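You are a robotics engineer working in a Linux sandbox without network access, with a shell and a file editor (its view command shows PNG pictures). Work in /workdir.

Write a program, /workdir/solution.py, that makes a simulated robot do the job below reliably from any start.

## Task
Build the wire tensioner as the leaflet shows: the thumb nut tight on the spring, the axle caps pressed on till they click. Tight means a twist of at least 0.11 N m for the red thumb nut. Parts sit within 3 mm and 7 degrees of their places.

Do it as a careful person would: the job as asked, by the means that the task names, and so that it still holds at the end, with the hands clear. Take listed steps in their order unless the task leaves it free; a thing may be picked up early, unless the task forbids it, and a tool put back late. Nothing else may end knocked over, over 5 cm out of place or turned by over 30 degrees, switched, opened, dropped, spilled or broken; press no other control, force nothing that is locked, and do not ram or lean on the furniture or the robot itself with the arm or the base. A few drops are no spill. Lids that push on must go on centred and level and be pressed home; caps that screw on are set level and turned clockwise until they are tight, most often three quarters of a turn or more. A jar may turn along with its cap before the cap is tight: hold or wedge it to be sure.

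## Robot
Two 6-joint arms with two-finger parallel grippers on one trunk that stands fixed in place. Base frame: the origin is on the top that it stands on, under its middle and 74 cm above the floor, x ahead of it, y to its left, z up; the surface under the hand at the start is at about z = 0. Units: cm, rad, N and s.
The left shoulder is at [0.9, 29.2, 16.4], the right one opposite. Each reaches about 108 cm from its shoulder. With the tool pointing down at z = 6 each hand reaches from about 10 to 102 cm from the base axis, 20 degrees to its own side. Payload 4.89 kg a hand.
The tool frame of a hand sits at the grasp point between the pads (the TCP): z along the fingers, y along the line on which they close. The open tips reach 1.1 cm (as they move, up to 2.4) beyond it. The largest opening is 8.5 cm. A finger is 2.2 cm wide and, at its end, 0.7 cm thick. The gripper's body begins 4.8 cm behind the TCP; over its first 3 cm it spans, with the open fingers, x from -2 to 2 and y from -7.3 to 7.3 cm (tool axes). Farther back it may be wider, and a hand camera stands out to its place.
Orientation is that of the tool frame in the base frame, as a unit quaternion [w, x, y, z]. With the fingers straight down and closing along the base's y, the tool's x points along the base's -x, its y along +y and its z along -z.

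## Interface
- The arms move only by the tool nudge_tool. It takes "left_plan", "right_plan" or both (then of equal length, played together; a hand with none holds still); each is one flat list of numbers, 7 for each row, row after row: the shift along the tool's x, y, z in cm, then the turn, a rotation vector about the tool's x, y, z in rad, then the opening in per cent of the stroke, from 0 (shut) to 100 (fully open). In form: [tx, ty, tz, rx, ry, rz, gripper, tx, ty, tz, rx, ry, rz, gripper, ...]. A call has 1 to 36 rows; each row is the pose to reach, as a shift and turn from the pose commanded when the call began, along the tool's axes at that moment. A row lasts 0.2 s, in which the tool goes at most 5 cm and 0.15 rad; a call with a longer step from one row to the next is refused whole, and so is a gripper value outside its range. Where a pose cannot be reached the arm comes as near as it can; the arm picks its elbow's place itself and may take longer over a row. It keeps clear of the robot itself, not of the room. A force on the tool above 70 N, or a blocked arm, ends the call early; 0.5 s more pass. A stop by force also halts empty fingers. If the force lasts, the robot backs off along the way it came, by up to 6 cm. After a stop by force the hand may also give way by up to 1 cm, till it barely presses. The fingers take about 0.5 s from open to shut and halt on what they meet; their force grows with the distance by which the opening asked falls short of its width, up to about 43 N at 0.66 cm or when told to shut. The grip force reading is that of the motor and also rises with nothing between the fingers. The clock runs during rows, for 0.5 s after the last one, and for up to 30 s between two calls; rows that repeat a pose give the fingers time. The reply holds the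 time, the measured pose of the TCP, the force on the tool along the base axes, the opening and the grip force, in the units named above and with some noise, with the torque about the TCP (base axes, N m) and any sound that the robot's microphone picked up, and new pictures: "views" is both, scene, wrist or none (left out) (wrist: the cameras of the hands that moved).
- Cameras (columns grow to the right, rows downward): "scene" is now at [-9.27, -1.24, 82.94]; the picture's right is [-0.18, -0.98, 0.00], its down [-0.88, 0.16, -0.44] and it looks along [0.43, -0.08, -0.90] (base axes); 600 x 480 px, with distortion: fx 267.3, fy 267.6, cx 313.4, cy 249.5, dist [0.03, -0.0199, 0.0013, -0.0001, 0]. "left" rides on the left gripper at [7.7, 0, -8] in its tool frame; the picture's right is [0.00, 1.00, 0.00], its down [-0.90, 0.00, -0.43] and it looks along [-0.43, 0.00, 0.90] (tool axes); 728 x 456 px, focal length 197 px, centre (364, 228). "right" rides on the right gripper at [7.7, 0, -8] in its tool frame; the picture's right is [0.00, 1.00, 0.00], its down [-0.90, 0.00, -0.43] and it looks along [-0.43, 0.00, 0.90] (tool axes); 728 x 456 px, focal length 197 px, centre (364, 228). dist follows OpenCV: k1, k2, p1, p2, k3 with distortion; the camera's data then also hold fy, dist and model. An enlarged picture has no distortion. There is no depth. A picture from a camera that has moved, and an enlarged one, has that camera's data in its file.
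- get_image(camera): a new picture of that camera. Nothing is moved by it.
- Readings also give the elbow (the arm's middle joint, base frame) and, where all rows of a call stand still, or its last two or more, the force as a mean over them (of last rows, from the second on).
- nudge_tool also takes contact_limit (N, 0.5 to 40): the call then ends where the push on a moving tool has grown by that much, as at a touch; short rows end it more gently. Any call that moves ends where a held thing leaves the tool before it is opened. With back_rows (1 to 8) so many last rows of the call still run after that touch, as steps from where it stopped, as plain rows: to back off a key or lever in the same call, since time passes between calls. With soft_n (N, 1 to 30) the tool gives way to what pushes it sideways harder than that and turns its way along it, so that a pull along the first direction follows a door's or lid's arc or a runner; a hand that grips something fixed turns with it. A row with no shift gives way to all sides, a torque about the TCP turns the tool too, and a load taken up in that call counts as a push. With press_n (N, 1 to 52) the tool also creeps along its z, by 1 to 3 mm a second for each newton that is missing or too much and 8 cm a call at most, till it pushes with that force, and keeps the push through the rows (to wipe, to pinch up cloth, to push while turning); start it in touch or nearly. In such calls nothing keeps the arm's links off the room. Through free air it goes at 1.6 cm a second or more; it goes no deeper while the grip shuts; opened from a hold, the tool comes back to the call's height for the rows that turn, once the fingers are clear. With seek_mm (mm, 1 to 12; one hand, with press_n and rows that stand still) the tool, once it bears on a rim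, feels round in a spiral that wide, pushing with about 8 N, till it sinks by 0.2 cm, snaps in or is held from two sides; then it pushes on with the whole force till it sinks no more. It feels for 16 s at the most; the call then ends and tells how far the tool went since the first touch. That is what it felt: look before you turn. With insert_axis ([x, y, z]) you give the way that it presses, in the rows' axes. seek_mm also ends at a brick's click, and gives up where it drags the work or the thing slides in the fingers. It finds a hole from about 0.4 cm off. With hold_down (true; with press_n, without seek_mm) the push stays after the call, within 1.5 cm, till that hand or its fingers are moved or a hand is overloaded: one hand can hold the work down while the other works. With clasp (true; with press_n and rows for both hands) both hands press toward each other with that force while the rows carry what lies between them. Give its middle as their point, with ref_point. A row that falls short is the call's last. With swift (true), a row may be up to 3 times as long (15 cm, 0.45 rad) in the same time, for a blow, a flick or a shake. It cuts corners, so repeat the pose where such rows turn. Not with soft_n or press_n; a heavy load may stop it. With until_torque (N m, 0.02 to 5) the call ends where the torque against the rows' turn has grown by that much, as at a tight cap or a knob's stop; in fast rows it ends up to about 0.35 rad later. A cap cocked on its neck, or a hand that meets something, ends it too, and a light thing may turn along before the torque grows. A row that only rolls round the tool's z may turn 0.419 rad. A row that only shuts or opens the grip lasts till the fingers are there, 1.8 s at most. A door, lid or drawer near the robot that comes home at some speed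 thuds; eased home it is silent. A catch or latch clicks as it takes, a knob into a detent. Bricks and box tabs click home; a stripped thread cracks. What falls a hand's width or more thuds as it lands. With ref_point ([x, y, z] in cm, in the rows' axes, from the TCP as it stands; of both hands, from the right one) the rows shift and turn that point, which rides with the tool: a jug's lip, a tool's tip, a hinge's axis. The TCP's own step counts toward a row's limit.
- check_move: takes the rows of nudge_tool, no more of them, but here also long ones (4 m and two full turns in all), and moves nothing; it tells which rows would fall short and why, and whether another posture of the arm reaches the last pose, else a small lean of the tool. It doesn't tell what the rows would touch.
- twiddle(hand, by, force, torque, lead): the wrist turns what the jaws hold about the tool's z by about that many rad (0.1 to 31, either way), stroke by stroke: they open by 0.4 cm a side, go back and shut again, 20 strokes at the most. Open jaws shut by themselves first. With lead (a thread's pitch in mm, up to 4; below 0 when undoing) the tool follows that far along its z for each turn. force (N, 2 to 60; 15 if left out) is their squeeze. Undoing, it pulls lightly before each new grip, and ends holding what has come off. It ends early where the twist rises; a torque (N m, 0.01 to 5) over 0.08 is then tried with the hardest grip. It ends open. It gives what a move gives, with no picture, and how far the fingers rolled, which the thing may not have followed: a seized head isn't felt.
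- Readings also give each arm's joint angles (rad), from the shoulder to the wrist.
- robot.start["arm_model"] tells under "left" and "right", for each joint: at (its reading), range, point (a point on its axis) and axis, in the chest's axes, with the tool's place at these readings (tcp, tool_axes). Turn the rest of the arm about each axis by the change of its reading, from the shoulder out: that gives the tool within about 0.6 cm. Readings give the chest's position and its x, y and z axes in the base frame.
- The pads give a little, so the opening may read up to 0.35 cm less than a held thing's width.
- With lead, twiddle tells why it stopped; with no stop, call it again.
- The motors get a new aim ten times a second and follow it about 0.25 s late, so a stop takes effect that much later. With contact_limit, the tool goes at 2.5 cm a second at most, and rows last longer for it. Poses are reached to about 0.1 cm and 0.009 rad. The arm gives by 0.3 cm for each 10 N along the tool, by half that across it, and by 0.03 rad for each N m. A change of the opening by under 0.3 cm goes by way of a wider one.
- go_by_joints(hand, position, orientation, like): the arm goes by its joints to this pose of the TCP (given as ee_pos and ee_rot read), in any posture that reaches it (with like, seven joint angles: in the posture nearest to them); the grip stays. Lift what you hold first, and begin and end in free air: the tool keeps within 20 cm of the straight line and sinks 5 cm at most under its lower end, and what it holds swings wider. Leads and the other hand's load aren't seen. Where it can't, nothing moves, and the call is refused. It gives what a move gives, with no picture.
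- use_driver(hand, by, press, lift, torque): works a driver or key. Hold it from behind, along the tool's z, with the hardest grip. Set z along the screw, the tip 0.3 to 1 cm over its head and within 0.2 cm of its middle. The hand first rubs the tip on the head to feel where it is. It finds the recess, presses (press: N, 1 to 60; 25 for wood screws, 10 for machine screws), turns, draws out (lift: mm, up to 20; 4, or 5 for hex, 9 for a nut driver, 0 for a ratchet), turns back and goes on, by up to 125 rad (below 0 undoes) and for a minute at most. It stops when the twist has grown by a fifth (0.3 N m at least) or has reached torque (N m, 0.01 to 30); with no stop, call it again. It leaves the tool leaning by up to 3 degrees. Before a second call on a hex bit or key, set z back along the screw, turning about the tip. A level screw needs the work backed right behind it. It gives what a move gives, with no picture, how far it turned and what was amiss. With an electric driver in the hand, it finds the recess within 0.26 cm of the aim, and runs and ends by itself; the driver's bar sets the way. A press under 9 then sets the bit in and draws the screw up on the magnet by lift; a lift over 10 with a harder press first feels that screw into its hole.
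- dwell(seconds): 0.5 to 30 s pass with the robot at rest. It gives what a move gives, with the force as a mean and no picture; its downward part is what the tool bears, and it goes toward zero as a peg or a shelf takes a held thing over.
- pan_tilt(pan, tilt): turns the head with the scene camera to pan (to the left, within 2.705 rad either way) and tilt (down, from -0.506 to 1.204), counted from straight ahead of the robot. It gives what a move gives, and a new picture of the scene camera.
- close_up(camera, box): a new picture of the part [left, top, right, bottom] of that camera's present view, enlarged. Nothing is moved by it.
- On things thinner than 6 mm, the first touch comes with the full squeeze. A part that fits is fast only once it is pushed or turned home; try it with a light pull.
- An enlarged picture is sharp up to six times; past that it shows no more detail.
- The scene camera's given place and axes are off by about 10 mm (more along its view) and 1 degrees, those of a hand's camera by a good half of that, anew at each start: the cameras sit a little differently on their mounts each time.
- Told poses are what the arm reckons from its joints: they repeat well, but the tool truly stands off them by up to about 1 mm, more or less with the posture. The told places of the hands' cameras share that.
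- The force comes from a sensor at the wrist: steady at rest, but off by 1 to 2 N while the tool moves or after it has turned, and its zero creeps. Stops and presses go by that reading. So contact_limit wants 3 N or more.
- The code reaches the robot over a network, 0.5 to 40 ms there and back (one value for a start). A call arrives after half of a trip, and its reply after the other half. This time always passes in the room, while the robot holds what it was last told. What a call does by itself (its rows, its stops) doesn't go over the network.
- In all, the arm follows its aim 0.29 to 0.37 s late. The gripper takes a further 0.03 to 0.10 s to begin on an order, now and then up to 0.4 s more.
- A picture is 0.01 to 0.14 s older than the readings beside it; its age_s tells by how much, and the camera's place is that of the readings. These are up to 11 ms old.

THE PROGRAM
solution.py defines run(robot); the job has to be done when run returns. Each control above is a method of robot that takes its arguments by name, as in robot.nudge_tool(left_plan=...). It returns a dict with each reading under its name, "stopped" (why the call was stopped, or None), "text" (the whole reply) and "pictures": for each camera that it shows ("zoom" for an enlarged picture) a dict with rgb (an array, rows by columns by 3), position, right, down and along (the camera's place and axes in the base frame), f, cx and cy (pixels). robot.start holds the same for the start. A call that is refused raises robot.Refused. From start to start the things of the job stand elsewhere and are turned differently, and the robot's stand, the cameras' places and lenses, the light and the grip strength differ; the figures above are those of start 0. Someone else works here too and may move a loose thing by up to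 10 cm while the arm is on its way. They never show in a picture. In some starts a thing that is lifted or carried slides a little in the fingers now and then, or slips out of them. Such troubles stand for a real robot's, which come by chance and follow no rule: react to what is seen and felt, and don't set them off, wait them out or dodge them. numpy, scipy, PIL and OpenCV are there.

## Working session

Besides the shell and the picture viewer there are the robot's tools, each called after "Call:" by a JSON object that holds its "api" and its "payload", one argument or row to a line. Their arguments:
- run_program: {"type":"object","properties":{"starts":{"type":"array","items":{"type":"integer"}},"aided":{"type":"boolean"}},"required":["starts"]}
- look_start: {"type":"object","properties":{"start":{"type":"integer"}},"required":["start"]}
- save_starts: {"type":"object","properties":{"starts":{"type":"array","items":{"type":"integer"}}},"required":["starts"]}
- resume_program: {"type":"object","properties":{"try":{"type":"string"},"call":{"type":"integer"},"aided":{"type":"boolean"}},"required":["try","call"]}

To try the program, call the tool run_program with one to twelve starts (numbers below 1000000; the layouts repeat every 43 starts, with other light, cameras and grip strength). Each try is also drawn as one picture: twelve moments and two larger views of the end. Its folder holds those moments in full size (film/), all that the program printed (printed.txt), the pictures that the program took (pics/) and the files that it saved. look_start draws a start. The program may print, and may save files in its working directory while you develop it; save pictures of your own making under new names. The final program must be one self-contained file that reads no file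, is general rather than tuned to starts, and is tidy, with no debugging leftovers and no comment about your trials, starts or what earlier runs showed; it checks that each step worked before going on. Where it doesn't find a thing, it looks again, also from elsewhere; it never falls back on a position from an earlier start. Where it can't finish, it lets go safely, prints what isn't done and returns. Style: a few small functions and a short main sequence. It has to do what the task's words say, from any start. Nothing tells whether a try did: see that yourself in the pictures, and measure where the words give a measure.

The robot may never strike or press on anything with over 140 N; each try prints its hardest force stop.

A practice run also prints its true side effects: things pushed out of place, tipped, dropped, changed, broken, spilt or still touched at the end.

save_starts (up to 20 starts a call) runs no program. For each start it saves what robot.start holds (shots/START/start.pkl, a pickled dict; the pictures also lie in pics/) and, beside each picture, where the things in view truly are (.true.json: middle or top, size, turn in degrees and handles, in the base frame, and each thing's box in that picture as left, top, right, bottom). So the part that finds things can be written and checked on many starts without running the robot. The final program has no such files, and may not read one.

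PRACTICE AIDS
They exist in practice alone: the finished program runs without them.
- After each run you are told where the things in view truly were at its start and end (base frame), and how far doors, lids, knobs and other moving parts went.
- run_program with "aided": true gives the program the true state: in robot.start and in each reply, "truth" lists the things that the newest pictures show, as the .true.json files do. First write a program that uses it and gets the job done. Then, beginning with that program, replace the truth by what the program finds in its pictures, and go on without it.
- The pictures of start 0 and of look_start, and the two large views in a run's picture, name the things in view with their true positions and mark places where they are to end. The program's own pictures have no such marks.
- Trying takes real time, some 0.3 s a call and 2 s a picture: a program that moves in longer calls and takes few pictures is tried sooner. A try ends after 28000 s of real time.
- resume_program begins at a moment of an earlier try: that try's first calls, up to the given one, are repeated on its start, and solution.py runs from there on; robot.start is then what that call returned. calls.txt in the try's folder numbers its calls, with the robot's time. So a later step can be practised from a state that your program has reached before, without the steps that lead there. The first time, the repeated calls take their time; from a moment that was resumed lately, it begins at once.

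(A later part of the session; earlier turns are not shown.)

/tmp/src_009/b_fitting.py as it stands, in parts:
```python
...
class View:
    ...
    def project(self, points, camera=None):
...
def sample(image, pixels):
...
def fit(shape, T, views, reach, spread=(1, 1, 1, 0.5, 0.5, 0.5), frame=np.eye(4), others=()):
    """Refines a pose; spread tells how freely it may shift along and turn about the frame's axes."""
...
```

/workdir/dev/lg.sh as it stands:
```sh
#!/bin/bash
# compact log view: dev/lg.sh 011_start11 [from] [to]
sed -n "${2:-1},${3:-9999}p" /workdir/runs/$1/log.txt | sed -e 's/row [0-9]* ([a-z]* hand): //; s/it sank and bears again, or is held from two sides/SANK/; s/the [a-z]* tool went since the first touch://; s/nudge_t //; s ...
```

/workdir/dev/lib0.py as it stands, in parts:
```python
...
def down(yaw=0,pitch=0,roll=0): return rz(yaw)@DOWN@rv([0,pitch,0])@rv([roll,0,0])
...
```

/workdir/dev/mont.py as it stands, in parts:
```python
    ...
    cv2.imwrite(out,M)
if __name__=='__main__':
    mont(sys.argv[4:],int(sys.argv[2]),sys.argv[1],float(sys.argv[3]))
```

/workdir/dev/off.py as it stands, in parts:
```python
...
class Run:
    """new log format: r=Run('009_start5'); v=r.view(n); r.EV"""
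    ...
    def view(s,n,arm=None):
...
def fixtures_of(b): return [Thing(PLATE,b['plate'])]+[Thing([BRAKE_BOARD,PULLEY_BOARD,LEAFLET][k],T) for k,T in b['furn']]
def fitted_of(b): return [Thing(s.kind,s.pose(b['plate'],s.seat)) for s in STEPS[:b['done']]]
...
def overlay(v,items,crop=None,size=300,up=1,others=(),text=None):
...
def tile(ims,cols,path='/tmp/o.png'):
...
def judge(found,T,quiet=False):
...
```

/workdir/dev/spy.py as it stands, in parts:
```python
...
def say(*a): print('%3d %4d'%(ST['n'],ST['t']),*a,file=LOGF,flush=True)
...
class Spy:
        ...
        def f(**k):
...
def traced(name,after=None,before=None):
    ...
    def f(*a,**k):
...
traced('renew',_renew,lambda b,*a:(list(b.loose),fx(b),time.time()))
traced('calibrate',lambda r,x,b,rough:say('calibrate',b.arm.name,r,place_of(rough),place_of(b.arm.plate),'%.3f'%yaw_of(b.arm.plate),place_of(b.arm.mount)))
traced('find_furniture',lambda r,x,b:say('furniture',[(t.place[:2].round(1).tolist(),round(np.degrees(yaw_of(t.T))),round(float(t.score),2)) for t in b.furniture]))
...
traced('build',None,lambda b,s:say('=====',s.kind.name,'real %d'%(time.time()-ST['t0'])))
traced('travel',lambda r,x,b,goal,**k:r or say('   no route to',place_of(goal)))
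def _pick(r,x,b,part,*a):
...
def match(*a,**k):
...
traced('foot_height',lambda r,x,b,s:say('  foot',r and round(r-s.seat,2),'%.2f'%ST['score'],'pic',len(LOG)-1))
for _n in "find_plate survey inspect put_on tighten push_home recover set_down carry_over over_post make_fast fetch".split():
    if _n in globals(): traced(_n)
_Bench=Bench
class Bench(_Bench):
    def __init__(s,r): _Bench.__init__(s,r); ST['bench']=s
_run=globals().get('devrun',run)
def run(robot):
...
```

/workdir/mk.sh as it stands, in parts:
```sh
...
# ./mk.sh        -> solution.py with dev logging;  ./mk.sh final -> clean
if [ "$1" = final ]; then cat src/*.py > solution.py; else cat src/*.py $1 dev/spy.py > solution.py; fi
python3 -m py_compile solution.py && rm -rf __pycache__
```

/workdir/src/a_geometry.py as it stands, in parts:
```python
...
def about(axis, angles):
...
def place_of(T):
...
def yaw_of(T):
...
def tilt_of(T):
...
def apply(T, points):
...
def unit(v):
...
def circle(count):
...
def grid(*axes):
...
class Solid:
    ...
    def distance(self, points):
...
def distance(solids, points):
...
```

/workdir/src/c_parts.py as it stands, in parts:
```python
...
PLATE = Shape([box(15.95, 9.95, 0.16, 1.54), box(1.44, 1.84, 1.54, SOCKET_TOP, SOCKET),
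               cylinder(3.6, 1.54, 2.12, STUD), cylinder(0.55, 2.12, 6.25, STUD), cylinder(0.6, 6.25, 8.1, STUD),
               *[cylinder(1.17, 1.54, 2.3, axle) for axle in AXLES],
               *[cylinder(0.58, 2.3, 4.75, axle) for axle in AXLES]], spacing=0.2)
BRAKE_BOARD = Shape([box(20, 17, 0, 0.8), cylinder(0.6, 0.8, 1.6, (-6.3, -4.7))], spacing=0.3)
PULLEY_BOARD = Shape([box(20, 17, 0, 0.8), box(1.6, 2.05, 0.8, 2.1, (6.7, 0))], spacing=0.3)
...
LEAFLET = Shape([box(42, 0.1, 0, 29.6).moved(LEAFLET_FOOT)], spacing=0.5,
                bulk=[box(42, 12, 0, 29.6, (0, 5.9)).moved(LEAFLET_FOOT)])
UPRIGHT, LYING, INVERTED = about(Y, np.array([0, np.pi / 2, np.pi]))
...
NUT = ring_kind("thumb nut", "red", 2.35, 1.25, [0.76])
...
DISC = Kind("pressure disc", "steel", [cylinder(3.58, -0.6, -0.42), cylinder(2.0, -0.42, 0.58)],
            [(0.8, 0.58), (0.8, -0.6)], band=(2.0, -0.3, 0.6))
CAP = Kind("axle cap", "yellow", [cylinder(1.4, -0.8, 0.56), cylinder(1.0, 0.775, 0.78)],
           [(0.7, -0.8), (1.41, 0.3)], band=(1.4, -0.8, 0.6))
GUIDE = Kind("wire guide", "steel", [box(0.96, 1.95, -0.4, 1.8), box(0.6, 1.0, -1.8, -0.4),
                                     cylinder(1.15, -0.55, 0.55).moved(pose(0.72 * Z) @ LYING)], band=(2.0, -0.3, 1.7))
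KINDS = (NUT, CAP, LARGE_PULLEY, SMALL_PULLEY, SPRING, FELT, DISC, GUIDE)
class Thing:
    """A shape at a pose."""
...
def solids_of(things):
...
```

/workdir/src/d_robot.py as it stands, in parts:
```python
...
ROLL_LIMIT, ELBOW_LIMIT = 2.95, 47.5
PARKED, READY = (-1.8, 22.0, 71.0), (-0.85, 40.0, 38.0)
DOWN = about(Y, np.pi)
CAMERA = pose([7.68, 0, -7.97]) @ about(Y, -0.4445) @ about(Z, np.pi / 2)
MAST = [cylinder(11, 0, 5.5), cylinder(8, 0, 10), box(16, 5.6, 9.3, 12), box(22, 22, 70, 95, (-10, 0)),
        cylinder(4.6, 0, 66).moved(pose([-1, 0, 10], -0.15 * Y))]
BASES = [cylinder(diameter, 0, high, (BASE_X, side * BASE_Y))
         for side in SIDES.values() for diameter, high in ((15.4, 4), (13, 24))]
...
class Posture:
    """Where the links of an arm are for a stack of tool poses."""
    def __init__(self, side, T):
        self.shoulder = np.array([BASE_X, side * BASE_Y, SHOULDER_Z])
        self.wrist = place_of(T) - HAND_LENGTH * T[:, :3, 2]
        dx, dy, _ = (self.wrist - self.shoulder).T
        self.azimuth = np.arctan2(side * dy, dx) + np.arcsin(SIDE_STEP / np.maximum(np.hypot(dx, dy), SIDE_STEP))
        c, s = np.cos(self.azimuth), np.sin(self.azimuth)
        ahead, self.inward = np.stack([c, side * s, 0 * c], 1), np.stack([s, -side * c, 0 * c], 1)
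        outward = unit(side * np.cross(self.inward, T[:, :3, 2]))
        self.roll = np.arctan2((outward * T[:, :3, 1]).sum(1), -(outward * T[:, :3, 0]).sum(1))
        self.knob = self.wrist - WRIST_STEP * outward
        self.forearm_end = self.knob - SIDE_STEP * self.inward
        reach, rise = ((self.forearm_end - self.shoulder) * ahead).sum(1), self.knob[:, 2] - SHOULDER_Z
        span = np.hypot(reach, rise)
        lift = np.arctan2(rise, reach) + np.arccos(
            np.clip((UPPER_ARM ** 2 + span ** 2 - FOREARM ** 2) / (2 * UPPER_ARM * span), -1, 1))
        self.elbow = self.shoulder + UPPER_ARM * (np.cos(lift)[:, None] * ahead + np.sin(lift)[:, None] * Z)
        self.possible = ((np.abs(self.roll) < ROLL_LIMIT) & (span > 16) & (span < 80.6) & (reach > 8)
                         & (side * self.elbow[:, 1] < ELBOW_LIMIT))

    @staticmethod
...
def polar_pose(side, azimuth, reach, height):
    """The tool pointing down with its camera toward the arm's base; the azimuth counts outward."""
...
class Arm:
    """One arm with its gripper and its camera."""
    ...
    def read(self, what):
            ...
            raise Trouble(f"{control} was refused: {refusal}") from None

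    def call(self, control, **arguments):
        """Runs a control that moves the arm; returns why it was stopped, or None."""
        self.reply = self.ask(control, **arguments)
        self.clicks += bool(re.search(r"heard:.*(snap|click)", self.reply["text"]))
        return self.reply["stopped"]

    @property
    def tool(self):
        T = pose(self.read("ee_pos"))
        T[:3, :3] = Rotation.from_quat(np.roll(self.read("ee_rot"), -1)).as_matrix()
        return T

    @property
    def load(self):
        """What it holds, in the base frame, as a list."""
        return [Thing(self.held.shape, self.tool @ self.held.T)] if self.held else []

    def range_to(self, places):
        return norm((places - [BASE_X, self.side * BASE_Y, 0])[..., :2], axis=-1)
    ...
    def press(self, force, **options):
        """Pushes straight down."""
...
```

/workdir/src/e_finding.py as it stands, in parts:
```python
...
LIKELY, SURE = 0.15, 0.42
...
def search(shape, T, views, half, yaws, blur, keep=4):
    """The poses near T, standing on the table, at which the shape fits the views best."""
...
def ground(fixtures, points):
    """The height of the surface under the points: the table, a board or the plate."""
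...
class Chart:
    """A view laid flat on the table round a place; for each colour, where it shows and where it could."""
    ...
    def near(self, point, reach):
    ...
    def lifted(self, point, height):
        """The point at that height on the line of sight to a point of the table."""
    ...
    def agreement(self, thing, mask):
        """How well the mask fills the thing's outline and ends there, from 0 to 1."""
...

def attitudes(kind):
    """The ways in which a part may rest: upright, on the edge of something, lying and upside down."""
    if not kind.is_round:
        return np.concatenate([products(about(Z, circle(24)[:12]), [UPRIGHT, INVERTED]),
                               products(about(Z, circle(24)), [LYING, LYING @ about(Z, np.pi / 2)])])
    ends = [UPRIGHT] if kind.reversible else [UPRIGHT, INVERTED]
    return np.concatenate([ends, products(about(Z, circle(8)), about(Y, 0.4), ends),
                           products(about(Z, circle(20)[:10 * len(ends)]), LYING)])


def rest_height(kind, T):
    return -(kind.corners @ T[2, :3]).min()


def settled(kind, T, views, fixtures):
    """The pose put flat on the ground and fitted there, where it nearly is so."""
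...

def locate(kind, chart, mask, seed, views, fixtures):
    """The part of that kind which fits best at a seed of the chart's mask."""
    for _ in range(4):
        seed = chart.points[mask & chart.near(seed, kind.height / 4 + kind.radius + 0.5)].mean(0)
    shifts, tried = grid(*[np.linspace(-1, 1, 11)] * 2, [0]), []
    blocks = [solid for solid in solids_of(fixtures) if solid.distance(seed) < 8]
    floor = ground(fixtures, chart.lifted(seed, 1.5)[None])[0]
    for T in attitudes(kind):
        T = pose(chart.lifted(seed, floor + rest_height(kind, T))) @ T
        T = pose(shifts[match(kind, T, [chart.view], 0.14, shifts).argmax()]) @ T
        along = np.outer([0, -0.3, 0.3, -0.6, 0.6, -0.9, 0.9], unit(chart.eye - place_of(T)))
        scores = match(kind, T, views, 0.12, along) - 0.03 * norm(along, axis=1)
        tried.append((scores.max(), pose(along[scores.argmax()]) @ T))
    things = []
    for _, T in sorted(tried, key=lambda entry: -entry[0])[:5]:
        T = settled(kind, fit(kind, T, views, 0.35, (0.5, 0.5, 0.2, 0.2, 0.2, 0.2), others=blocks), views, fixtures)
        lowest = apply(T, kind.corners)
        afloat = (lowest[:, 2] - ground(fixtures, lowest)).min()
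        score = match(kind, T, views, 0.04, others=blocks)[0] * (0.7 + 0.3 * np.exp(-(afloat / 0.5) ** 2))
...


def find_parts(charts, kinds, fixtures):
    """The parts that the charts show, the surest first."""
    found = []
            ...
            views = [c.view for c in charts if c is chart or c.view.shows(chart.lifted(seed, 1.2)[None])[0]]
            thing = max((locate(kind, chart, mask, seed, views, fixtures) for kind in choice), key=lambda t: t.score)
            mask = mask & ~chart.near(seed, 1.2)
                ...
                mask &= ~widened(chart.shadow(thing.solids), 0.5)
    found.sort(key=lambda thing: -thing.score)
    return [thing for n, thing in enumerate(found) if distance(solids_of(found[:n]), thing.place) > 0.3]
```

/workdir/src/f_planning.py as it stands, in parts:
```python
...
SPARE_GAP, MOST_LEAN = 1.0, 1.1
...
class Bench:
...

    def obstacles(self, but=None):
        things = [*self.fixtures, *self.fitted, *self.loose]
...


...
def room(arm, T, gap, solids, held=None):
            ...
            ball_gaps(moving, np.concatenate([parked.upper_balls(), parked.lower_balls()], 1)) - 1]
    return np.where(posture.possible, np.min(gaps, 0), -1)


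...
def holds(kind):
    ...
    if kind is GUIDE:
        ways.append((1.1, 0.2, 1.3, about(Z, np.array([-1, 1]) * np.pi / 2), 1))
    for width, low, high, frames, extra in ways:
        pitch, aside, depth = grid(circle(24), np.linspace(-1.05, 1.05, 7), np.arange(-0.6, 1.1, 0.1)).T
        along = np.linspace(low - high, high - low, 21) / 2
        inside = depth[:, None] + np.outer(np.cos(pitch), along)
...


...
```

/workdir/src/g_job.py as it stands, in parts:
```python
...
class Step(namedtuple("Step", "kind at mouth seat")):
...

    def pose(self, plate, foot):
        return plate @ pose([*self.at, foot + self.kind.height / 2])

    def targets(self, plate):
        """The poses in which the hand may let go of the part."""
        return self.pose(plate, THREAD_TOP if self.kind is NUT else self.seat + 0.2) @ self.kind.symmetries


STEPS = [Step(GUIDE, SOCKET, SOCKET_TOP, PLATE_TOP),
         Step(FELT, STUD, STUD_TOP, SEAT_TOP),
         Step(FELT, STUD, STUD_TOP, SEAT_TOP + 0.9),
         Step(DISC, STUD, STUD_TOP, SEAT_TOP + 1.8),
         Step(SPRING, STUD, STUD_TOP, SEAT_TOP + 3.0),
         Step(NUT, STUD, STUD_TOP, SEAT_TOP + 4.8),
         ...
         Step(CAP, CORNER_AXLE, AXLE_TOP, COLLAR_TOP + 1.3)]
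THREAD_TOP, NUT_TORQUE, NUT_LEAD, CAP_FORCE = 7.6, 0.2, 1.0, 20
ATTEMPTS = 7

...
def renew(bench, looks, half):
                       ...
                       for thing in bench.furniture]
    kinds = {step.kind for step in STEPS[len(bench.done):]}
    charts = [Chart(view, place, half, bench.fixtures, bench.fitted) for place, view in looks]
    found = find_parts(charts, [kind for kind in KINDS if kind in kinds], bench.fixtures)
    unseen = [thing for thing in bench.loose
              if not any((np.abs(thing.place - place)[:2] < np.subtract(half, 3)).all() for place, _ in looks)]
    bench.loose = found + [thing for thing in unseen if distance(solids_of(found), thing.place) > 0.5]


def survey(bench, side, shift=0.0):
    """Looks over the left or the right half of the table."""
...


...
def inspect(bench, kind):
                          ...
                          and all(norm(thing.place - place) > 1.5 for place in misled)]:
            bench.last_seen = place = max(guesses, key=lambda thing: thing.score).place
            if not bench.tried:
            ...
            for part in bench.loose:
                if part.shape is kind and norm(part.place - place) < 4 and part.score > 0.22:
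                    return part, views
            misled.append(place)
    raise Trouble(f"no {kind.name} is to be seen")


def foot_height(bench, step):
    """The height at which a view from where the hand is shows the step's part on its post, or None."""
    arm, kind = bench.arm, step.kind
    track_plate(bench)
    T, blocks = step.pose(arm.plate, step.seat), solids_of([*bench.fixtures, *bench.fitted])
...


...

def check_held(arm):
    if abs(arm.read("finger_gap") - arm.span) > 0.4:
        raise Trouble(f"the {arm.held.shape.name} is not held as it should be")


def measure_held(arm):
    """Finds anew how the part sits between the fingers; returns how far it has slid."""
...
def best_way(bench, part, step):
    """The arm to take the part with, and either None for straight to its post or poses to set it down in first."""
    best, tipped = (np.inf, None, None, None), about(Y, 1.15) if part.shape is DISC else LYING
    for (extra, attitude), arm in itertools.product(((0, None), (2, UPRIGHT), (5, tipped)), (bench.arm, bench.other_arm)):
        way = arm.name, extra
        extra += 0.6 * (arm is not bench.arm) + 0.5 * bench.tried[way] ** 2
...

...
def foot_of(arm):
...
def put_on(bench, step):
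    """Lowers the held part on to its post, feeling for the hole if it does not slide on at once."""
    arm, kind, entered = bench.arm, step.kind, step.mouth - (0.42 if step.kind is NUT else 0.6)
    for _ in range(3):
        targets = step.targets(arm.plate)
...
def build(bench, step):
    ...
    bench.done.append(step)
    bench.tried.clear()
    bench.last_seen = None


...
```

```bash
cd /workdir/dev && cat >> off.py <<'E'
def replay(r,k,verbose=True):
    e=r.EV[k]; b=e['bench']; arm=None; vs=[]
    for n in e['views']:
        vs.append(r.view(n,arm)); arm=vs[0].arm
    fx=fixtures_of(b); kinds={s.kind for s in STEPS[b['done']:]}
    fx=[t if t.shape in(PLATE,LEAFLET) else Thing(t.shape,fit(t.shape,t.T,vs,0.3,(0.2,0.2,0,0,0,0.02))) for t in fx]
    charts=[Chart(v,p,e['half'],fx,fitted_of(b)) for p,v in zip(e['places'],vs)]
    found=find_parts(charts,[k for k in KINDS if k in kinds],fx)
    truth=list({(t['name'],tuple(t['centre'])):t for v in vs for t in v.truth or []}.values())
    if verbose: print('\n'.join(judge(found,truth)))
    return vs,charts,found,truth,fx
def chart_im(c,up=1.5):
    im=cv2.cvtColor(sample(c.view.rgb,c.view.project(c.points)).astype(np.uint8),cv2.COLOR_RGB2BGR); o=im.copy()
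    for k,col in dict(steel=(255,128,0),beige=(255,255,255),dark=(128,0,128),yellow=(0,255,255),red=(0,0,255)).items(): o[c.masks[k]&c.open[k]]=col
    o[~c.open['dark']]//=2
    return cv2.resize(np.hstack([im,o])[::-1,::-1],None,fx=up,fy=up)
E
cat > v6.py <<'E'
from off import *
r=Run('011_start11'); ims=[]
for k in (6,8):
    vs,ch,found,truth,fx=replay(r,k)
    for v,c in zip(vs,ch): ims+=[overlay(v,[(f.shape,f.T) for f in found],([13.5,16,0.6],3.5),size=300),cv2.resize(chart_im(c),(300,150))]
    T=fit(DISC,pose([13.5,16,0.6]),vs,0.3,(1,1,0,0,0,0)); print(match(DISC,T,vs,0.04),[c.agreement(Thing(DISC,T),c.masks['steel']) for c in ch])
tile(ims,4)
for az in (-0.7,-0.85):
  for re in (44,48,52):
    for h in (32,36):
        T=polar_pose(1,az,re,h); print(az,re,h,place_of(T).round(0),Posture(1,T[None]).elbow.round(1))
E
python3 v6.py
```

```text
  ok  pressure disc  0.29 err [ 0.02  0.06 -0.68] tilt 174/0 
[0.494] [np.float64(1.0), np.float64(1.0)]
  ok  pressure disc  0.46 err [-0.03  0.14  0.  ] tilt 0/0 
[0.462] [np.float64(1.0), np.float64(1.0)]
-0.7 44 32 [31.  3. 32.] [[ 2.1 45.3 58.6]]
-0.7 44 36 [31.  3. 36.] [[ 2.  45.3 58.6]]
-0.7 48 32 [34.  1. 32.] [[ 5.2 42.7 58.9]]
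-0.7 48 36 [34.  1. 36.] [[ 5.1 42.8 58.9]]
-0.7 52 32 [37. -2. 32.] [[ 8.2 40.1 58.8]]
-0.7 52 36 [37. -2. 36.] [[ 8.2 40.2 58.8]]
-0.85 44 32 [25.  0. 32.] [[ 2.6 45.9 58.6]]
-0.85 44 36 [25.  0. 36.] [[ 2.6 45.9 58.6]]
-0.85 48 32 [28. -3. 32.] [[ 5.3 42.8 58.9]]
-0.85 48 36 [28. -3. 36.] [[ 5.2 42.9 58.9]]
-0.85 52 32 [30. -6. 32.] [[ 7.9 39.8 58.8]]
-0.85 52 36 [30. -6. 36.] [[ 7.9 39.9 58.8]]
```

View /tmp/o.png

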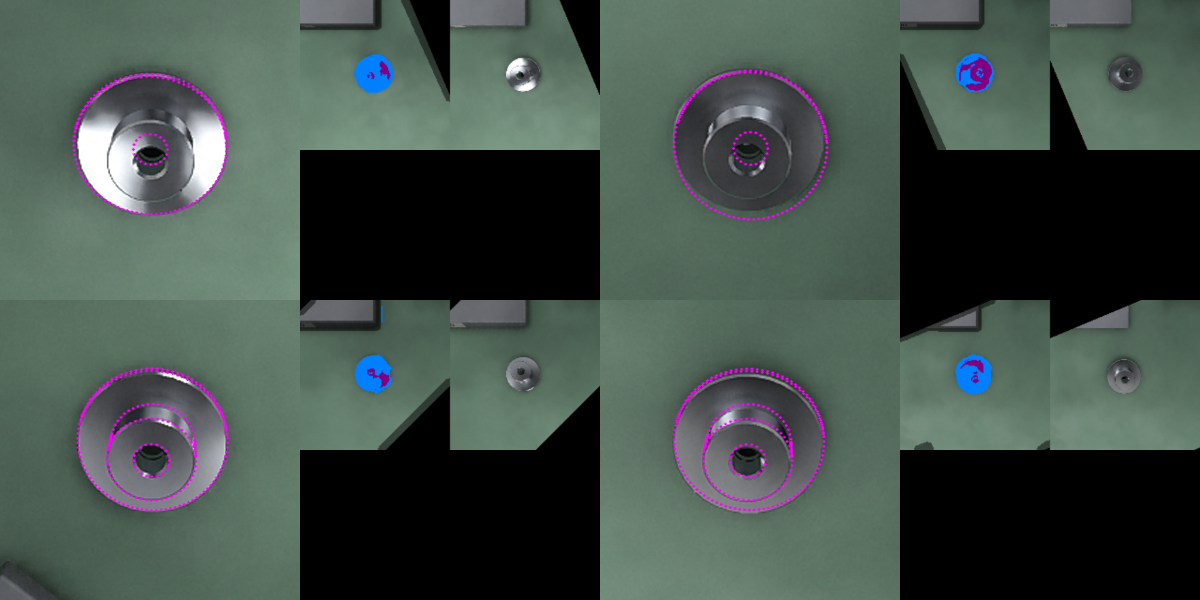

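```bash
cd /workdir && cat > dev/ed.py <<'E'
def sub(path,old,new):
    path='/workdir/'+path; s=open(path).read(); assert s.count(old)==1,(path,s.count(old),old); open(path,'w').write(s.replace(old,new))
def between(path,a,b,new):
    path='/workdir/'+path; s=open(path).read(); i=s.index(a); j=s.index(b,i+1) if b else len(s); open(path,'w').write(s[:i]+new+s[j:])
E
cd dev && python3 - <<'E'
from ed import *
p='src/d_robot.py'
sub(p,'(-0.85, 40.0, 38.0)','(-0.85, 48.0, 36.0)')
sub(p,'''        self.possible = ((np.abs(self.roll) < ROLL_LIMIT) & (span > 16) & (span < 80.6) & (reach > 8)
                         & (side * self.elbow[:, 1] < ELBOW_LIMIT))
''','''        self.leeway = np.min([10 * (ROLL_LIMIT - np.abs(self.roll)), span - 16, 3 * (80.6 - span), reach - 8,
                              ELBOW_LIMIT - side * self.elbow[:, 1]], 0)
''')
p='src/f_planning.py'
sub(p,'''    return np.where(posture.possible, np.min(gaps, 0), -1)
''','''    return np.min([*gaps, posture.leeway], 0)
''')
between('src/e_finding.py','def attitudes(','def rest_height','''def attitudes(kind):
    """Groups of ways in which a part may rest: upright, on the edge of something, upside down and lying."""
    ends = [UPRIGHT] if kind.reversible else [UPRIGHT, INVERTED]
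    if not kind.is_round:
        return [*(about(Z, circle(24)[:12]) @ end for end in ends),
                *(about(Z, circle(24)) @ LYING @ about(Z, roll) for roll in (0, np.pi / 2))]
    return [*(end[None] for end in ends), *(about(Z, circle(8)) @ about(Y, 0.4) @ end for end in ends),
            about(Z, circle(20)[:10 * len(ends)]) @ LYING]


''')
between('src/e_finding.py','def locate(','def find_parts','''def rough_fit(kind, T, chart, views):
    """The pose shifted across and along the chart's line of sight to where it fits best, and how well."""
    across = grid(*[np.linspace(-1, 1, 11)] * 2, [0])
    T = pose(across[match(kind, T, [chart.view], 0.14, across).argmax()]) @ T
    along = np.outer([0, -0.3, 0.3, -0.6, 0.6, -0.9, 0.9], unit(chart.eye - place_of(T)))
    scores = match(kind, T, views, 0.12, along) - 0.03 * norm(along, axis=1)
    return Thing(kind, pose(along[scores.argmax()]) @ T, scores.max())


def likelihood(kind, T, fixtures):
    """Less than 1 for a pose that is off the ground, sunk into it or upside down."""
    points = apply(T, kind.corners)
    afloat = (points[:, 2] - ground(fixtures, points)).min()
    doubt = (0.3 if afloat > 0 else 0.6) * (1 - np.exp(-(afloat / 0.5) ** 2))
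    return (1 - doubt) * (0.9 if tilt_of(T) > 2.4 and not kind.reversible else 1)


def best_first(things):
    return sorted(things, key=lambda thing: -thing.score)


def locate(kind, chart, mask, seed, views, fixtures):
    """The part of that kind which fits best at a seed of the chart's mask."""
    for _ in range(4):
        seed = chart.points[mask & chart.near(seed, kind.height / 4 + kind.radius + 0.5)].mean(0)
    blocks = [solid for solid in solids_of(fixtures) if solid.distance(seed) < 8]
    floor, things = ground(fixtures, chart.lifted(seed, 1.5)[None])[0], []
    for group in attitudes(kind):
        poses = [pose(chart.lifted(seed, floor + rest_height(kind, T))) @ T for T in group]
        for rough in best_first(rough_fit(kind, T, chart, views) for T in poses)[:2]:
            T = fit(kind, rough.T, views, 0.35, (0.5, 0.5, 0.2, 0.2, 0.2, 0.2), others=blocks)
            T = settled(kind, T, views, fixtures)
            score = match(kind, T, views, 0.04, others=blocks)[0] * likelihood(kind, T, fixtures)
            things.append(Thing(kind, T, score * chart.agreement(Thing(kind, T), mask)))
    return best_first(things)[0]


def distinct(things):
    """The things without those that lie within a surer one, the surest first."""
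    kept = []
    for thing in best_first(things):
        if distance(solids_of(kept), thing.place) > 0.3:
            kept.append(thing)
    return kept


''')
sub('src/e_finding.py','''    found.sort(key=lambda thing: -thing.score)
    return [thing for n, thing in enumerate(found) if distance(solids_of(found[:n]), thing.place) > 0.3]
''','''    return distinct(found)
''')
sub('src/e_finding.py','''thing = max((locate(kind, chart, mask, seed, views, fixtures) for kind in choice), key=lambda t: t.score)''','''thing = best_first(locate(kind, chart, mask, seed, views, fixtures) for kind in choice)[0]''')
p='src/g_job.py'
between(p,'    kinds = {step.kind for step in STEPS[len(bench.done):]}','def survey(','''    charts = [Chart(view, place, half, bench.fixtures, bench.fitted) for place, view in looks]
    unseen = [thing for thing in bench.loose
              if not any((np.abs(thing.place - place)[:2] < np.subtract(half, 3)).all() for place, _ in looks)]
    bench.loose = distinct(find_parts(charts, bench.wanted, bench.fixtures) + unseen)


''')
sub('src/f_planning.py','''    def obstacles(self''','''    @property
    def wanted(self):
        return [kind for kind in KINDS if any(step.kind is kind for step in STEPS[len(self.done):])]

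    def obstacles(self''')
sub(p,'''                if part.shape is kind and norm(part.place - place) < 4 and part.score > 0.22:
                    return part, views
''','''                if part.shape is kind and norm(part.place - place) < 4 and part.score > 0.22:
                    bench.loose = [thing for thing in bench.loose
                                   if thing.shape is not kind or thing.score >= min(part.score, SURE)]
                    return part, views
''')
sub(p,"max(guesses, key=lambda thing: thing.score).place","best_first(guesses)[0].place")
sub(p,'''    bench.tried.clear()
    bench.last_seen = None
''','''    bench.loose = [thing for thing in bench.loose if thing.shape in bench.wanted or thing.score > SURE]
    bench.tried, bench.last_seen = Counter(), None
''')
sub(p,'''        check_held(arm)
        if foot_of(arm) > entered:
            arm.press(8, seek_mm=5)
            check_held(arm)
        if foot_of(arm) < entered:
''','''        for options in ({}, {"seek_mm": 5}):
            check_held(arm)
            if foot_of(arm) > entered:
                arm.press(8, **options)
        check_held(arm)
        if foot_of(arm) < entered:
''')
p='dev/spy.py'
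sub(p,"_Bench=Bench\n","""def _home(a,s):
    d=apply(inv(a.tool),apply(a.plate,[*s.at,a.load[0].place[2]]))-a.held.place; say('  in',s.kind.name,'foot %.2f'%(foot_of(a)-s.seat),'post-part',d)
traced('push_home',None,_home)
_Bench=Bench
""")
sub(p,"tighten push_home recover","tighten recover")
sub(p,"""traced('travel',lambda r,x,b,goal,**k:r or say('   no route to',place_of(goal)))""","""traced('travel',lambda r,x,b,goal,**k:r or say('   no route to',place_of(goal).round(0)))""")
sub(p,"""+yaw_of(x)""" if 0 else "_run=globals()","_run=globals()")
E
cat > sm.py <<'E'
"""summary of runs: python3 dev/sm.py 012 [-v]"""
import sys,glob,re
for d in sorted(glob.glob('/workdir/runs/%s*'%sys.argv[1])):
    L=open(d+'/log.txt').read().split('\n'); print('##',d.split('/')[-1],L[-2][:60]); cur=''; row=[]; nr=0
    def flush():
        if row: print('   ',cur,' '.join(row))
    for l in L:
        m=l[9:].strip(); c=l[:4].strip()
        if m.startswith('====='): flush(); cur=c+' '+m[6:].split(' real')[0].split()[-1]; row=[]
        elif m.startswith('!!'): row.append('\n        !!%s %s'%(c,m[14:].replace('build/','')))
        elif m.startswith('use'): row.append('>'+m[4].upper())
        elif m.startswith('way'):
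            if ', 0)' not in m: row.append(m.split(')')[0][4:]+')')
        elif m.startswith('no route'): row.append('nr')
        elif m.startswith('check'): row.append('chk')
        elif 'seek_mm' in m: row.append('seek' if 'sank' in m else 'SEEK?')
        elif 'left the tool' in m: row.append('LOST')
        elif 'thud' in m or 'crack' in m: row.append(m[m.index('heard'):][:20])
        elif m.startswith('held'):
            x=float(m.split()[1]); s=float(m.split(' pic')[0].split()[-1])
            if x>0.22 or s<0.33: row.append('held%.2f/%.2f'%(x,s))
        elif m.startswith('pick'):
            g=re.search(r"pitch (\d+)', 'lean (\d+)",m)
            if g and (int(g[1])>3 or int(g[2])>3): row.append('p%s/l%s'%g.groups())
        elif m.startswith('foot'): row.append('f%s/%s'%tuple(m.split()[1:3]))
        elif m.startswith('plate'):
            s=float(m.split(' pic')[0].split()[-1])
            if s<0.45: row.append('plate%.2f'%s)
        elif m.startswith('renew') and 'inspect' in m:
            f=m.split('s ',1)[1].split(' | ') if 's ' in m else []
            k=[x for x in f if cur.split()[-1] in x]
            g=k and re.match(r'.*? (0\.\d\d) .*tilt (\d+) (FALSE|err \[(.*)\] true tilt (\d+))?',k[0])
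            if not g: row.append('none')
            else:
                bad=g[3]=='FALSE' or g[4] and (max(abs(float(x)) for x in g[4].split())>0.22 or min(abs(int(g[2])-int(g[5])),abs(180-int(g[2])-int(g[5])) if cur.split()[-1] not in('cap','disc','guide') else 99)>5)
                row.append(g[1]+('BAD(%s t%s)'%(g[3],g[2]) if bad else ''))
        elif m.startswith('renew') and cur: row.append('survey')
        elif m.startswith('calibrate') and 'False' in m: row.append('CALFAIL')
        elif 'Error' in l: row.append(l)
        if 'snap' in m: row.append('snap')
    flush()
E
python3 v6.py | head -4; cd .. && ./mk.sh && python3 dev/sm.py 011 | cut -c1-200 | head -12
```

```text
  ok  pressure disc  0.49 err [-0.05  0.16  0.  ] tilt 0/0 
[0.494] [np.float64(1.0), np.float64(1.0)]
  ok  pressure disc  0.46 err [-0.03  0.14  0.  ] tilt 0/0 
[0.462] [np.float64(1.0), np.float64(1.0)]
## 011_start11 388 1097 END done 6 real 1454 pics 93
     >L nr >R
    87 guide 0.53 ('right', 5) p88/l0 0.54 p59/l29 SEEK? f0.0/0.41
    136 pad 0.67 seek f0.0/0.50
    162 pad 0.69 p16/l10 SEEK? f-0.15/0.40
    188 disc 0.29BAD(err [ 0.02  0.06 -0.68] true tilt 0 t174) 
        !!195 fetch/best_way : there is no way to take the pressure disc
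    197 disc nr >L nr nr nr nr nr nr >R nr nr nr nr nr nr none 0.46 seek f0.15/0.43
    239 spring 0.48 f-0.05/0.54
    264 nut 0.67 seek f0.65/0.78 f0.25/0.68 f0.0/0.67 f0.05/0.76
    305 pulley nr >L nr nr nr nr nr nr >R nr nr nr nr nr nr 
        !!314 fetch/inspect : the right arm finds no way
```

```bash
cd /workdir/dev && cat > mock.py <<'E'
"""planner test: python3 mock.py first last [mode]; one random awkward part per seed"""
import off
from off import *
G=off.__dict__
class W: pass
class Rb:
    start={}
    class Refused(Exception): pass
class MView:
    def __init__(s,arm): s.tool=arm.tool; s.camera=arm.tool@CAMERA
class MArm(Arm):
    def __init__(s,robot,name):
        Arm.__init__(s,robot,name); s.T=polar_pose(s.side,*PARKED); s.gap=8.5; s.reply={'stopped':None}
    tool=property(lambda s:s.T.copy())
    def read(s,w): return s.gap
    def can_follow(s,p): return True
    def follow(s,path):
        if not s.held: s.gap=s.opening
        s.T=np.array(path[-1]); W.dist+=len(path)
    def feel_to(s,goal,force=5):
        s.T=goal.copy()
        if s.held and W.free:
            L=s.load[0]; pts=apply(L.T,L.shape.corners); s.T=pose(max(0,-(pts[:,2]-ground(W.b.fixtures,pts)).min())*Z)@s.T
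        return 0
    def press(s,*a,**k): s.clicks+=1
    def call(s,*a,**k): return 'torque'
    def grip(s,o):
        if o==0: s.gap=s.opening-SPARE_GAP
        else:
            s.gap=o
            if s.held and W.free:
                L=s.load[0]; T=L.T
                if 0.3<tilt_of(T)<1.3: T=pose([*L.place[:2],ground(W.b.fixtures,L.place[None])[0]+L.shape.height/2])
                W.parts.append(Thing(L.shape,T,0.6))
        s.opening=o
    def view(s,*a): return MView(s)
G['Arm']=MArm
def renew(b,looks,half): b.loose=list(W.parts)
G.update(renew=renew,track_plate=lambda b:None,measure_held=lambda a:0,fit=lambda k,T,*a,**kw:T,match=lambda *a,**k:[1],foot_height=lambda b,s:s.seat if not any(p is W.part or p.shape is s.kind and p not in W.others for p in W.parts) else None,find_furniture=lambda b:None)
def wrapf(name,before=None,after=None):
    g=G[name]
    def f(*a,**k):
        before and before(*a,**k); r=g(*a,**k); after and after(r,*a,**k); return r
    G[name]=f
def picked(r,b,part,*a):
    W.parts.remove(part); W.log.append('p%d/l%d'%(np.degrees(tilt_of(b.arm.held.T@DOWN)),np.degrees(tilt_of(b.arm.tool@DOWN))))
wrapf('pick_up',None,picked)
wrapf('set_down',lambda *a:setattr(W,'free',True),lambda *a:setattr(W,'free',False))
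wrapf('use',lambda b,a:b.arm is a or W.log.append('>'+a.name[0]))
wrapf('travel',None,lambda r,b,goal,**k:r or W.log.append('nr'))
wrapf('best_way',None,lambda r,*a:r[0][1] and W.log.append('stage%d'%r[0][1]))
G['print']=lambda *a:W.log.append('[%s]'%a[-1])
def drop(rng,kind,p,fx,mode):
    p=np.array([*p,0.]); slabs=[t.solids[0] for t in fx if t.shape is not LEAFLET]; g=ground(fx,p[None])[0]; yaw=about(Z,rng.uniform(-3.14,3.14))
    if mode=='odd':
        A=[LYING,INVERTED][rng.integers(2)] if kind.radius<1 or kind is GUIDE else INVERTED
        if kind is GUIDE: A=LYING@about(Z,rng.choice([0,np.pi/2],p=[.8,.2]))
        T=yaw@A; return pose(p+(g+rest_height(kind,T))*Z)@T
    if g==0:
        for s in slabs:
            q=p+s.T[2,3]*Z; d=s.distance(q); top=s.T[2,3]+s.half[2]
            if d<(0.5 if kind is GUIDE else kind.radius):
                n=unit(np.array([s.distance(q+0.01*X)-d,s.distance(q+0.01*Y)-d,0])); az=np.arctan2(n[1],n[0])
                if kind.radius<1 or kind is GUIDE:
                    T=about(Z,az+rng.normal()*0.25)@LYING; return pose(p+n*(kind.height/2+0.3+rng.uniform(0,1)-d)+rest_height(kind,T)*Z)@T
                if top/(kind.radius+d)>0.6: return None
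                th=np.arcsin(top/(kind.radius+d)); T=about(Z,az)@about(Y,th); return pose(p-n*d+(top+0.02)*Z)@T@pose([d,0,kind.height/2])
    return pose(p+(g+kind.height/2)*Z)@yaw
def layout(seed,mode):
    rng=np.random.default_rng(seed); px=rng.choice([17,22,27,27,27]); py=rng.choice([-6,-1,4,9]); plate=pose([px,py,0],-np.pi/2*Z)
    j=lambda d,a:pose([*rng.uniform(-d,d,2),0],rng.uniform(-a,a)*Z)
    furn=[Thing(BRAKE_BOARD,plate@pose(-21.5*X)@j(2,.07)),Thing(PULLEY_BOARD,plate@pose(21.5*X)@j(2,.07)),Thing(LEAFLET,plate@pose(25*Y)@j(2,.15))]
    fx=[Thing(PLATE,plate)]+furn; n=rng.integers(10)
    if mode=='odd': n=rng.choice([0,3,4,8,9])
    fitted=[Thing(s.kind,s.pose(plate,s.seat)) for s in STEPS[:n]]; parts=[]
    for k,s in enumerate(STEPS[n:]):
        while True:
            p=[px+rng.uniform(-22,22),py+rng.uniform(-40,40)]
            T=drop(rng,s.kind,p,fx,mode if k==0 else '')
            if T is None: continue
            t=Thing(s.kind,T,0.7 if k==0 else 0.5); pts=np.concatenate([apply(T,s.kind.corners),[t.place]])
            if distance(solids_of(fx+fitted),pts).min()<-0.03 or distance(MAST+BASES+solids_of(furn[2:]),pts).min()<1.2 or distance(solids_of(parts),pts).min()<1.5 or abs(p[1])>47.5: continue
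            if k==0 and mode=='hard' and tilt_of(T)<0.1 and distance(MAST+BASES+solids_of(furn[2:]),pts).min()>5 and abs(p[1])<36: continue
            if ground(fx,t.place[None])[0]>1 and mode!='odd': continue
            parts.append(t); break
    return plate,furn,n,parts,rng
def trial(seed,mode):
    plate,furn,n,parts,rng=layout(seed,mode); b=W.b=G['Bench'](Rb); W.parts=list(parts); W.part=parts[0]; W.others=parts[1:]; W.log=[]; W.dist=0; W.free=False
    for a in b.arms: a.plate=plate
    b.furniture=furn; b.done=STEPS[:n]; b.loose=list(parts); b.arm=b.arms[rng.integers(2)]; b.arm.T=pose([*place_of(plate)[:2],14])@DOWN
    t=time.process_time(); G['ATTEMPTS']=3; ok=G['persist'](b,G['build'],STEPS[n]); p=parts[0]
    log=' '.join(W.log).replace(' nr'*6,' NR')
    return ok,'%d %s %s %s t%d az%d pl%s %.0fs %s'%(seed,'ok' if ok else 'FAIL',p.shape.name,p.place.round(1),np.degrees(tilt_of(p.T)),np.degrees(np.arctan2(p.T[1,2],p.T[0,2])),place_of(plate)[:2],time.process_time()-t,log[:150])
if __name__=='__main__':
    for seed in range(int(sys.argv[1]),int(sys.argv[2])):
        sys.stdout.write(trial(seed,sys.argv[3])[1]+'\n'); sys.stdout.flush()
E
timeout 280 python3 mock.py 0 20 hard > /tmp/h.txt 2>&1 & timeout 280 python3 mock.py 0 16 odd > /tmp/o.txt 2>&1; wait; cat /tmp/h.txt /tmp/o.txt | cut -c1-190
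```

```text
0 ok felt pad [48.9 42.5  0.4] t0 az0 pl[27.  4.] 1s >l p0/l0
1 ok axle cap [ 38.  -13.6   0.8] t0 az0 pl[27.  4.] 1s p0/l0
2 ok pressure disc [ 39.1 -15.5   0.6] t0 az0 pl[27. -1.] 1s p0/l0
3 ok spring [ 5.1 31.9  0.9] t0 az0 pl[27. -6.] 5s >r p15/l15
4 ok pressure disc [ 45.9 -16.8   0.6] t0 az0 pl[27.  9.] 1s p0/l0
5 ok felt pad [44.5 36.5  0.4] t0 az0 pl[27.  9.] 2s >l p0/l0
6 ok large pulley [41.4 26.8  0.6] t0 az0 pl[27.  4.] 2s p0/l0
7 ok axle cap [39.9 13.8  0.8] t0 az0 pl[27.  4.] 1s p0/l0
8 ok axle cap [33.2 -4.8  0.7] t89 az-32 pl[27. -1.] 35s stage5 p90/l15 stage5 p90/l0 stage5 >r stage5 p90/l0 stage5 p89/l0 p45/l44
9 ok small pulley [  7.9 -30.5   0.6] t0 az0 pl[27.  9.] 3s p0/l0
10 ok felt pad [41.4 43.7  0.4] t0 az0 pl[27.  9.] 1s >l p0/l0
11 ok axle cap [ 38.2 -29.6   0.8] t0 az0 pl[17. -6.] 4s p15/l15
12 ok small pulley [ 28.8 -32.6   1.1] t22 az-88 pl[27. -1.] 1s p15/l11
13 ok axle cap [41.   1.7  0.8] t0 az0 pl[27.  9.] 1s p0/l0
14 ok axle cap [23.6 46.7  0.8] t0 az0 pl[17.  9.] 3s p0/l0
15 ok felt pad [19.6 36.7  0.4] t0 az0 pl[27.  4.] 1s p0/l0
16 ok wire guide [47.2 42.8  1.8] t0 az0 pl[27.  4.] 0s p0/l0
17 ok thumb nut [24.9 42.8  1.1] t25 az88 pl[27.  9.] 2s >r p30/l4
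18 ok axle cap [ 46.7 -39.    0.8] t0 az0 pl[27. -1.] 1s >r p0/l0
19 ok felt pad [36.4  8.6  0.4] t0 az0 pl[27. -1.] 1s p0/l0
0 ok axle cap [12.7 33.1  0.8] t180 az14 pl[27.  4.] 23s >r stage5 p149/l29 >l p30/l59
1 ok axle cap [28.7 -9.6  1.5] t89 az103 pl[27.  4.] 45s stage5 p89/l0 stage5 p89/l0 stage5 >r stage5 p89/l0 stage5 p90/l0 p45/l44
2 ok spring [11.6 -6.4  0.9] t180 az60 pl[27. -1.] 1s p180/l0
3 FAIL pressure disc [ 27.7 -11.5   2.1] t180 az31 pl[27. -6.] 3s [there is no way to take the pressure disc] [there is no way to take the pressure disc] [there is no way to take the pressur
4 FAIL axle cap [26.   3.4  2.3] t180 az103 pl[27.  9.] 8s [there is no way to take the axle cap] [there is no way to take the axle cap] [there is no way to take the axle cap]
5 ok axle cap [15.3  3.8  0.7] t89 az170 pl[27.  9.] 31s stage5 p90/l0 stage5 p89/l0 stage5 >l stage5 p89/l15 stage5 p90/l0 >r p44/l45
6 ok wire guide [ 42.4 -35.3   0.6] t89 az172 pl[27.  4.] 2s stage5 p89/l0 p59/l30
7 FAIL pressure disc [ 17.3 -15.6   0.6] t180 az-19 pl[27.  4.] 4s [there is no way to take the pressure disc] [there is no way to take the pressure disc] [there is no way to take the pressu
8 FAIL pressure disc [ 16.3 -26.2   0.6] t179 az-110 pl[27. -1.] 2s >l [there is no way to take the pressure disc] [there is no way to take the pressure disc] [there is no way to take the pr
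9 ok spring [  7.9 -30.5   0.7] t89 az118 pl[27.  9.] 2s >l p59/l30
10 ok axle cap [19.9 15.1  0.8] t180 az91 pl[27.  9.] 38s stage5 p150/l30 stage5 p90/l0 stage5 p89/l0 stage5 p90/l0 stage5 >l stage5 p134/l44 nr nr nr >r [the axle cap does not come into a f
11 FAIL pressure disc [17.5  7.   1.4] t180 az-80 pl[17. -6.] 3s [there is no way to take the pressure disc] [there is no way to take the pressure disc] [there is no way to take the pressure
12 ok wire guide [25.6 33.2  0.6] t89 az-86 pl[27. -1.] 3s stage5 p89/l0 p59/l30
13 FAIL pressure disc [ 40.8 -24.4   0.6] t180 az-22 pl[27.  9.] 2s [there is no way to take the pressure disc] [there is no way to take the pressure disc] [there is no way to take the press
14 ok axle cap [-2.2 20.8  0.8] t180 az84 pl[17.  9.] 38s >r stage5 p149/l29 stage5 p90/l0 stage5 >l stage5 p90/l14 stage5 p89/l0 >r nr nr nr p45/l44
15 ok axle cap [28.5 39.6  0.7] t89 az-60 pl[27.  4.] 40s stage5 p89/l0 stage5 p90/l0 stage5 >l stage5 p90/l0 stage5 p90/l0 p45/l44
```

```bash
cd /workdir/dev && python3 - <<'E'
from ed import *
p='src/g_job.py'
sub(p,'''        return self.pose(plate, THREAD_TOP if self.kind is NUT else self.seat + 0.2) @ self.kind.symmetries
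''','''        foot = self.entered - 0.1 if self.kind in (NUT, CAP) else self.seat + 0.2
        return self.pose(plate, foot) @ self.kind.symmetries
''')
sub(p,'''    def pose(self, plate, foot):''','''    @property
    def entered(self):
        """With its foot below this height the part is on the post."""
        return self.mouth - (0.42 if self.kind is NUT else 0.5)

    def pose(self, plate, foot):''')
sub(p,"THREAD_TOP, NUT_TORQUE, NUT_LEAD, CAP_FORCE = 7.6, 0.2, 1.0, 20","NUT_TORQUE, NUT_LEAD, CAP_FORCE = 0.2, 1.0, 20")
sub(p,'''    arm, kind, entered = bench.arm, step.kind, step.mouth - (0.42 if step.kind is NUT else 0.6)
''','''    arm, kind = bench.arm, step.kind
''')
sub(p,"foot_of(arm) > entered","foot_of(arm) > step.entered")
sub(p,"foot_of(arm) < entered","foot_of(arm) < step.entered")
between(p,"    best, tipped = (np.inf","        way = arm.name, extra",'''    best, tipped = (np.inf, None, None, None), about(Y, 1.22) if part.shape is DISC else LYING
    stages = (0, None), (2, UPRIGHT), (8, tipped), (14, INVERTED)
    for (extra, attitude), arm in itertools.product(stages, (bench.arm, bench.other_arm)):
''')
p='src/f_planning.py'
sub(p,'''        ways.append((1.1, 0.2, 1.3, about(Z, np.array([-1, 1]) * np.pi / 2), 1))
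''','''        ways.append((1.1, 0.2, 1.3, about(Z, np.array([-1, 1]) * np.pi / 2), 1))
    if kind is DISC:
        ways.append((2 * kind.radius, -0.7, -0.35, about(Z, circle(24)), 3))
''')
E
timeout 400 python3 mock.py 8 9 hard > /tmp/h.txt 2>&1; timeout 400 python3 mock.py 16 30 odd >> /tmp/h.txt 2>&1 & timeout 400 python3 mock.py 0 16 odd > /tmp/o.txt 2>&1; wait; cat /tmp/h.txt /tmp/o.txt | cut -c1-170
```

```text
8 ok axle cap [33.2 -4.8  0.7] t89 az-32 pl[27. -1.] 9s stage8 p90/l15 p59/l29
16 ok wire guide [ 35.6 -23.6   1. ] t89 az68 pl[27.  4.] 3s >l p59/l30
17 ok pressure disc [ 31.6 -24.3   0.6] t179 az179 pl[27.  9.] 9s stage8 >r stage8 p120/l59 p0/l0
18 ok pressure disc [37.4 31.6  0.6] t180 az139 pl[27. -1.] 9s stage8 >l stage8 p120/l59 p0/l0
19 ok axle cap [24.2 -8.2  2.3] t180 az40 pl[27. -1.] 15s stage8 p150/l30 p60/l29
20 ok axle cap [40.5 24.1  0.7] t89 az-178 pl[27. -1.] 6s p59/l30
21 ok wire guide [  9.8 -16.2   0.6] t89 az163 pl[22.  9.] 5s >r p45/l44
22 ok axle cap [ 7.9 -0.   0.7] t89 az60 pl[27. -1.] 12s nr nr nr p30/l59
23 FAIL spring [ 10.4 -30.9   0.7] t89 az-16 pl[17.  4.] 11s nr nr nr [there is no way to the spring] [the left arm finds no way] [the left arm finds no way]
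24 FAIL axle cap [18.  34.4  0.8] t179 az-168 pl[22. -1.] 181s stage8 p150/l30 stage8 p90/l0 stage8 >l stage8 p90/l0 stage8 p90/l0 stage8 p90/l0 stage8 >r [the axle cap d
25 ok axle cap [28.8  1.7  2.2] t89 az104 pl[27. -6.] 4s p59/l33
26 ok spring [20.  36.   0.7] t89 az7 pl[27. -1.] 2s >r p44/l45
27 ok spring [10.6 24.3  1.5] t89 az-83 pl[17.  4.] 3s p59/l30
28 ok pressure disc [41.  34.3  0.6] t180 az-153 pl[27.  9.] 5s >l stage8 p120/l59 p0/l0
29 ok axle cap [32.2 32.6  0.8] t180 az129 pl[27. -6.] 18s stage8 p150/l30 p59/l29
0 ok axle cap [12.7 33.1  0.8] t180 az14 pl[27.  4.] 16s >r stage8 p149/l29 p59/l29
1 ok axle cap [28.7 -9.6  1.5] t89 az103 pl[27.  4.] 5s p59/l30
2 ok spring [11.6 -6.4  0.9] t180 az60 pl[27. -1.] 1s p180/l0
3 ok pressure disc [ 27.7 -11.5   2.1] t180 az31 pl[27. -6.] 12s stage14 p180/l0 stage8 p120/l59 p0/l0
4 FAIL axle cap [26.   3.4  2.3] t180 az103 pl[27.  9.] 18s [there is no way to take the axle cap] [there is no way to take the axle cap] [there is no way to take the axl
5 ok axle cap [15.3  3.8  0.7] t89 az170 pl[27.  9.] 15s stage8 p90/l0 stage8 p89/l0 stage8 >l stage8 p89/l15 p59/l29
6 ok wire guide [ 42.4 -35.3   0.6] t89 az172 pl[27.  4.] 3s stage2 >l stage2 p59/l29 p0/l0
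7 ok pressure disc [ 17.3 -15.6   0.6] t180 az-19 pl[27.  4.] 6s stage8 p120/l59 p0/l0
8 ok pressure disc [ 16.3 -26.2   0.6] t179 az-110 pl[27. -1.] 4s >l stage8 p120/l59 p0/l0
9 ok spring [  7.9 -30.5   0.7] t89 az118 pl[27.  9.] 2s >l p59/l30
10 ok axle cap [19.9 15.1  0.8] t180 az91 pl[27.  9.] 52s stage8 p150/l30 stage8 p90/l0 stage8 p89/l0 stage8 p90/l0 stage8 >l stage8 p134/l44 nr nr nr >r [the axle cap do
11 ok pressure disc [17.5  7.   1.4] t180 az-80 pl[17. -6.] 16s stage8 p120/l59 nr nr nr >r p0/l0
12 ok wire guide [25.6 33.2  0.6] t89 az-86 pl[27. -1.] 1s p59/l30
13 ok pressure disc [ 40.8 -24.4   0.6] t180 az-22 pl[27.  9.] 4s stage8 p120/l59 p0/l0
14 ok axle cap [-2.2 20.8  0.8] t180 az84 pl[17.  9.] 23s >r stage8 p149/l29 stage8 p90/l0 stage8 >l stage8 p90/l14 >r p59/l29
15 ok axle cap [28.5 39.6  0.7] t89 az-60 pl[27.  4.] 7s p59/l30
```

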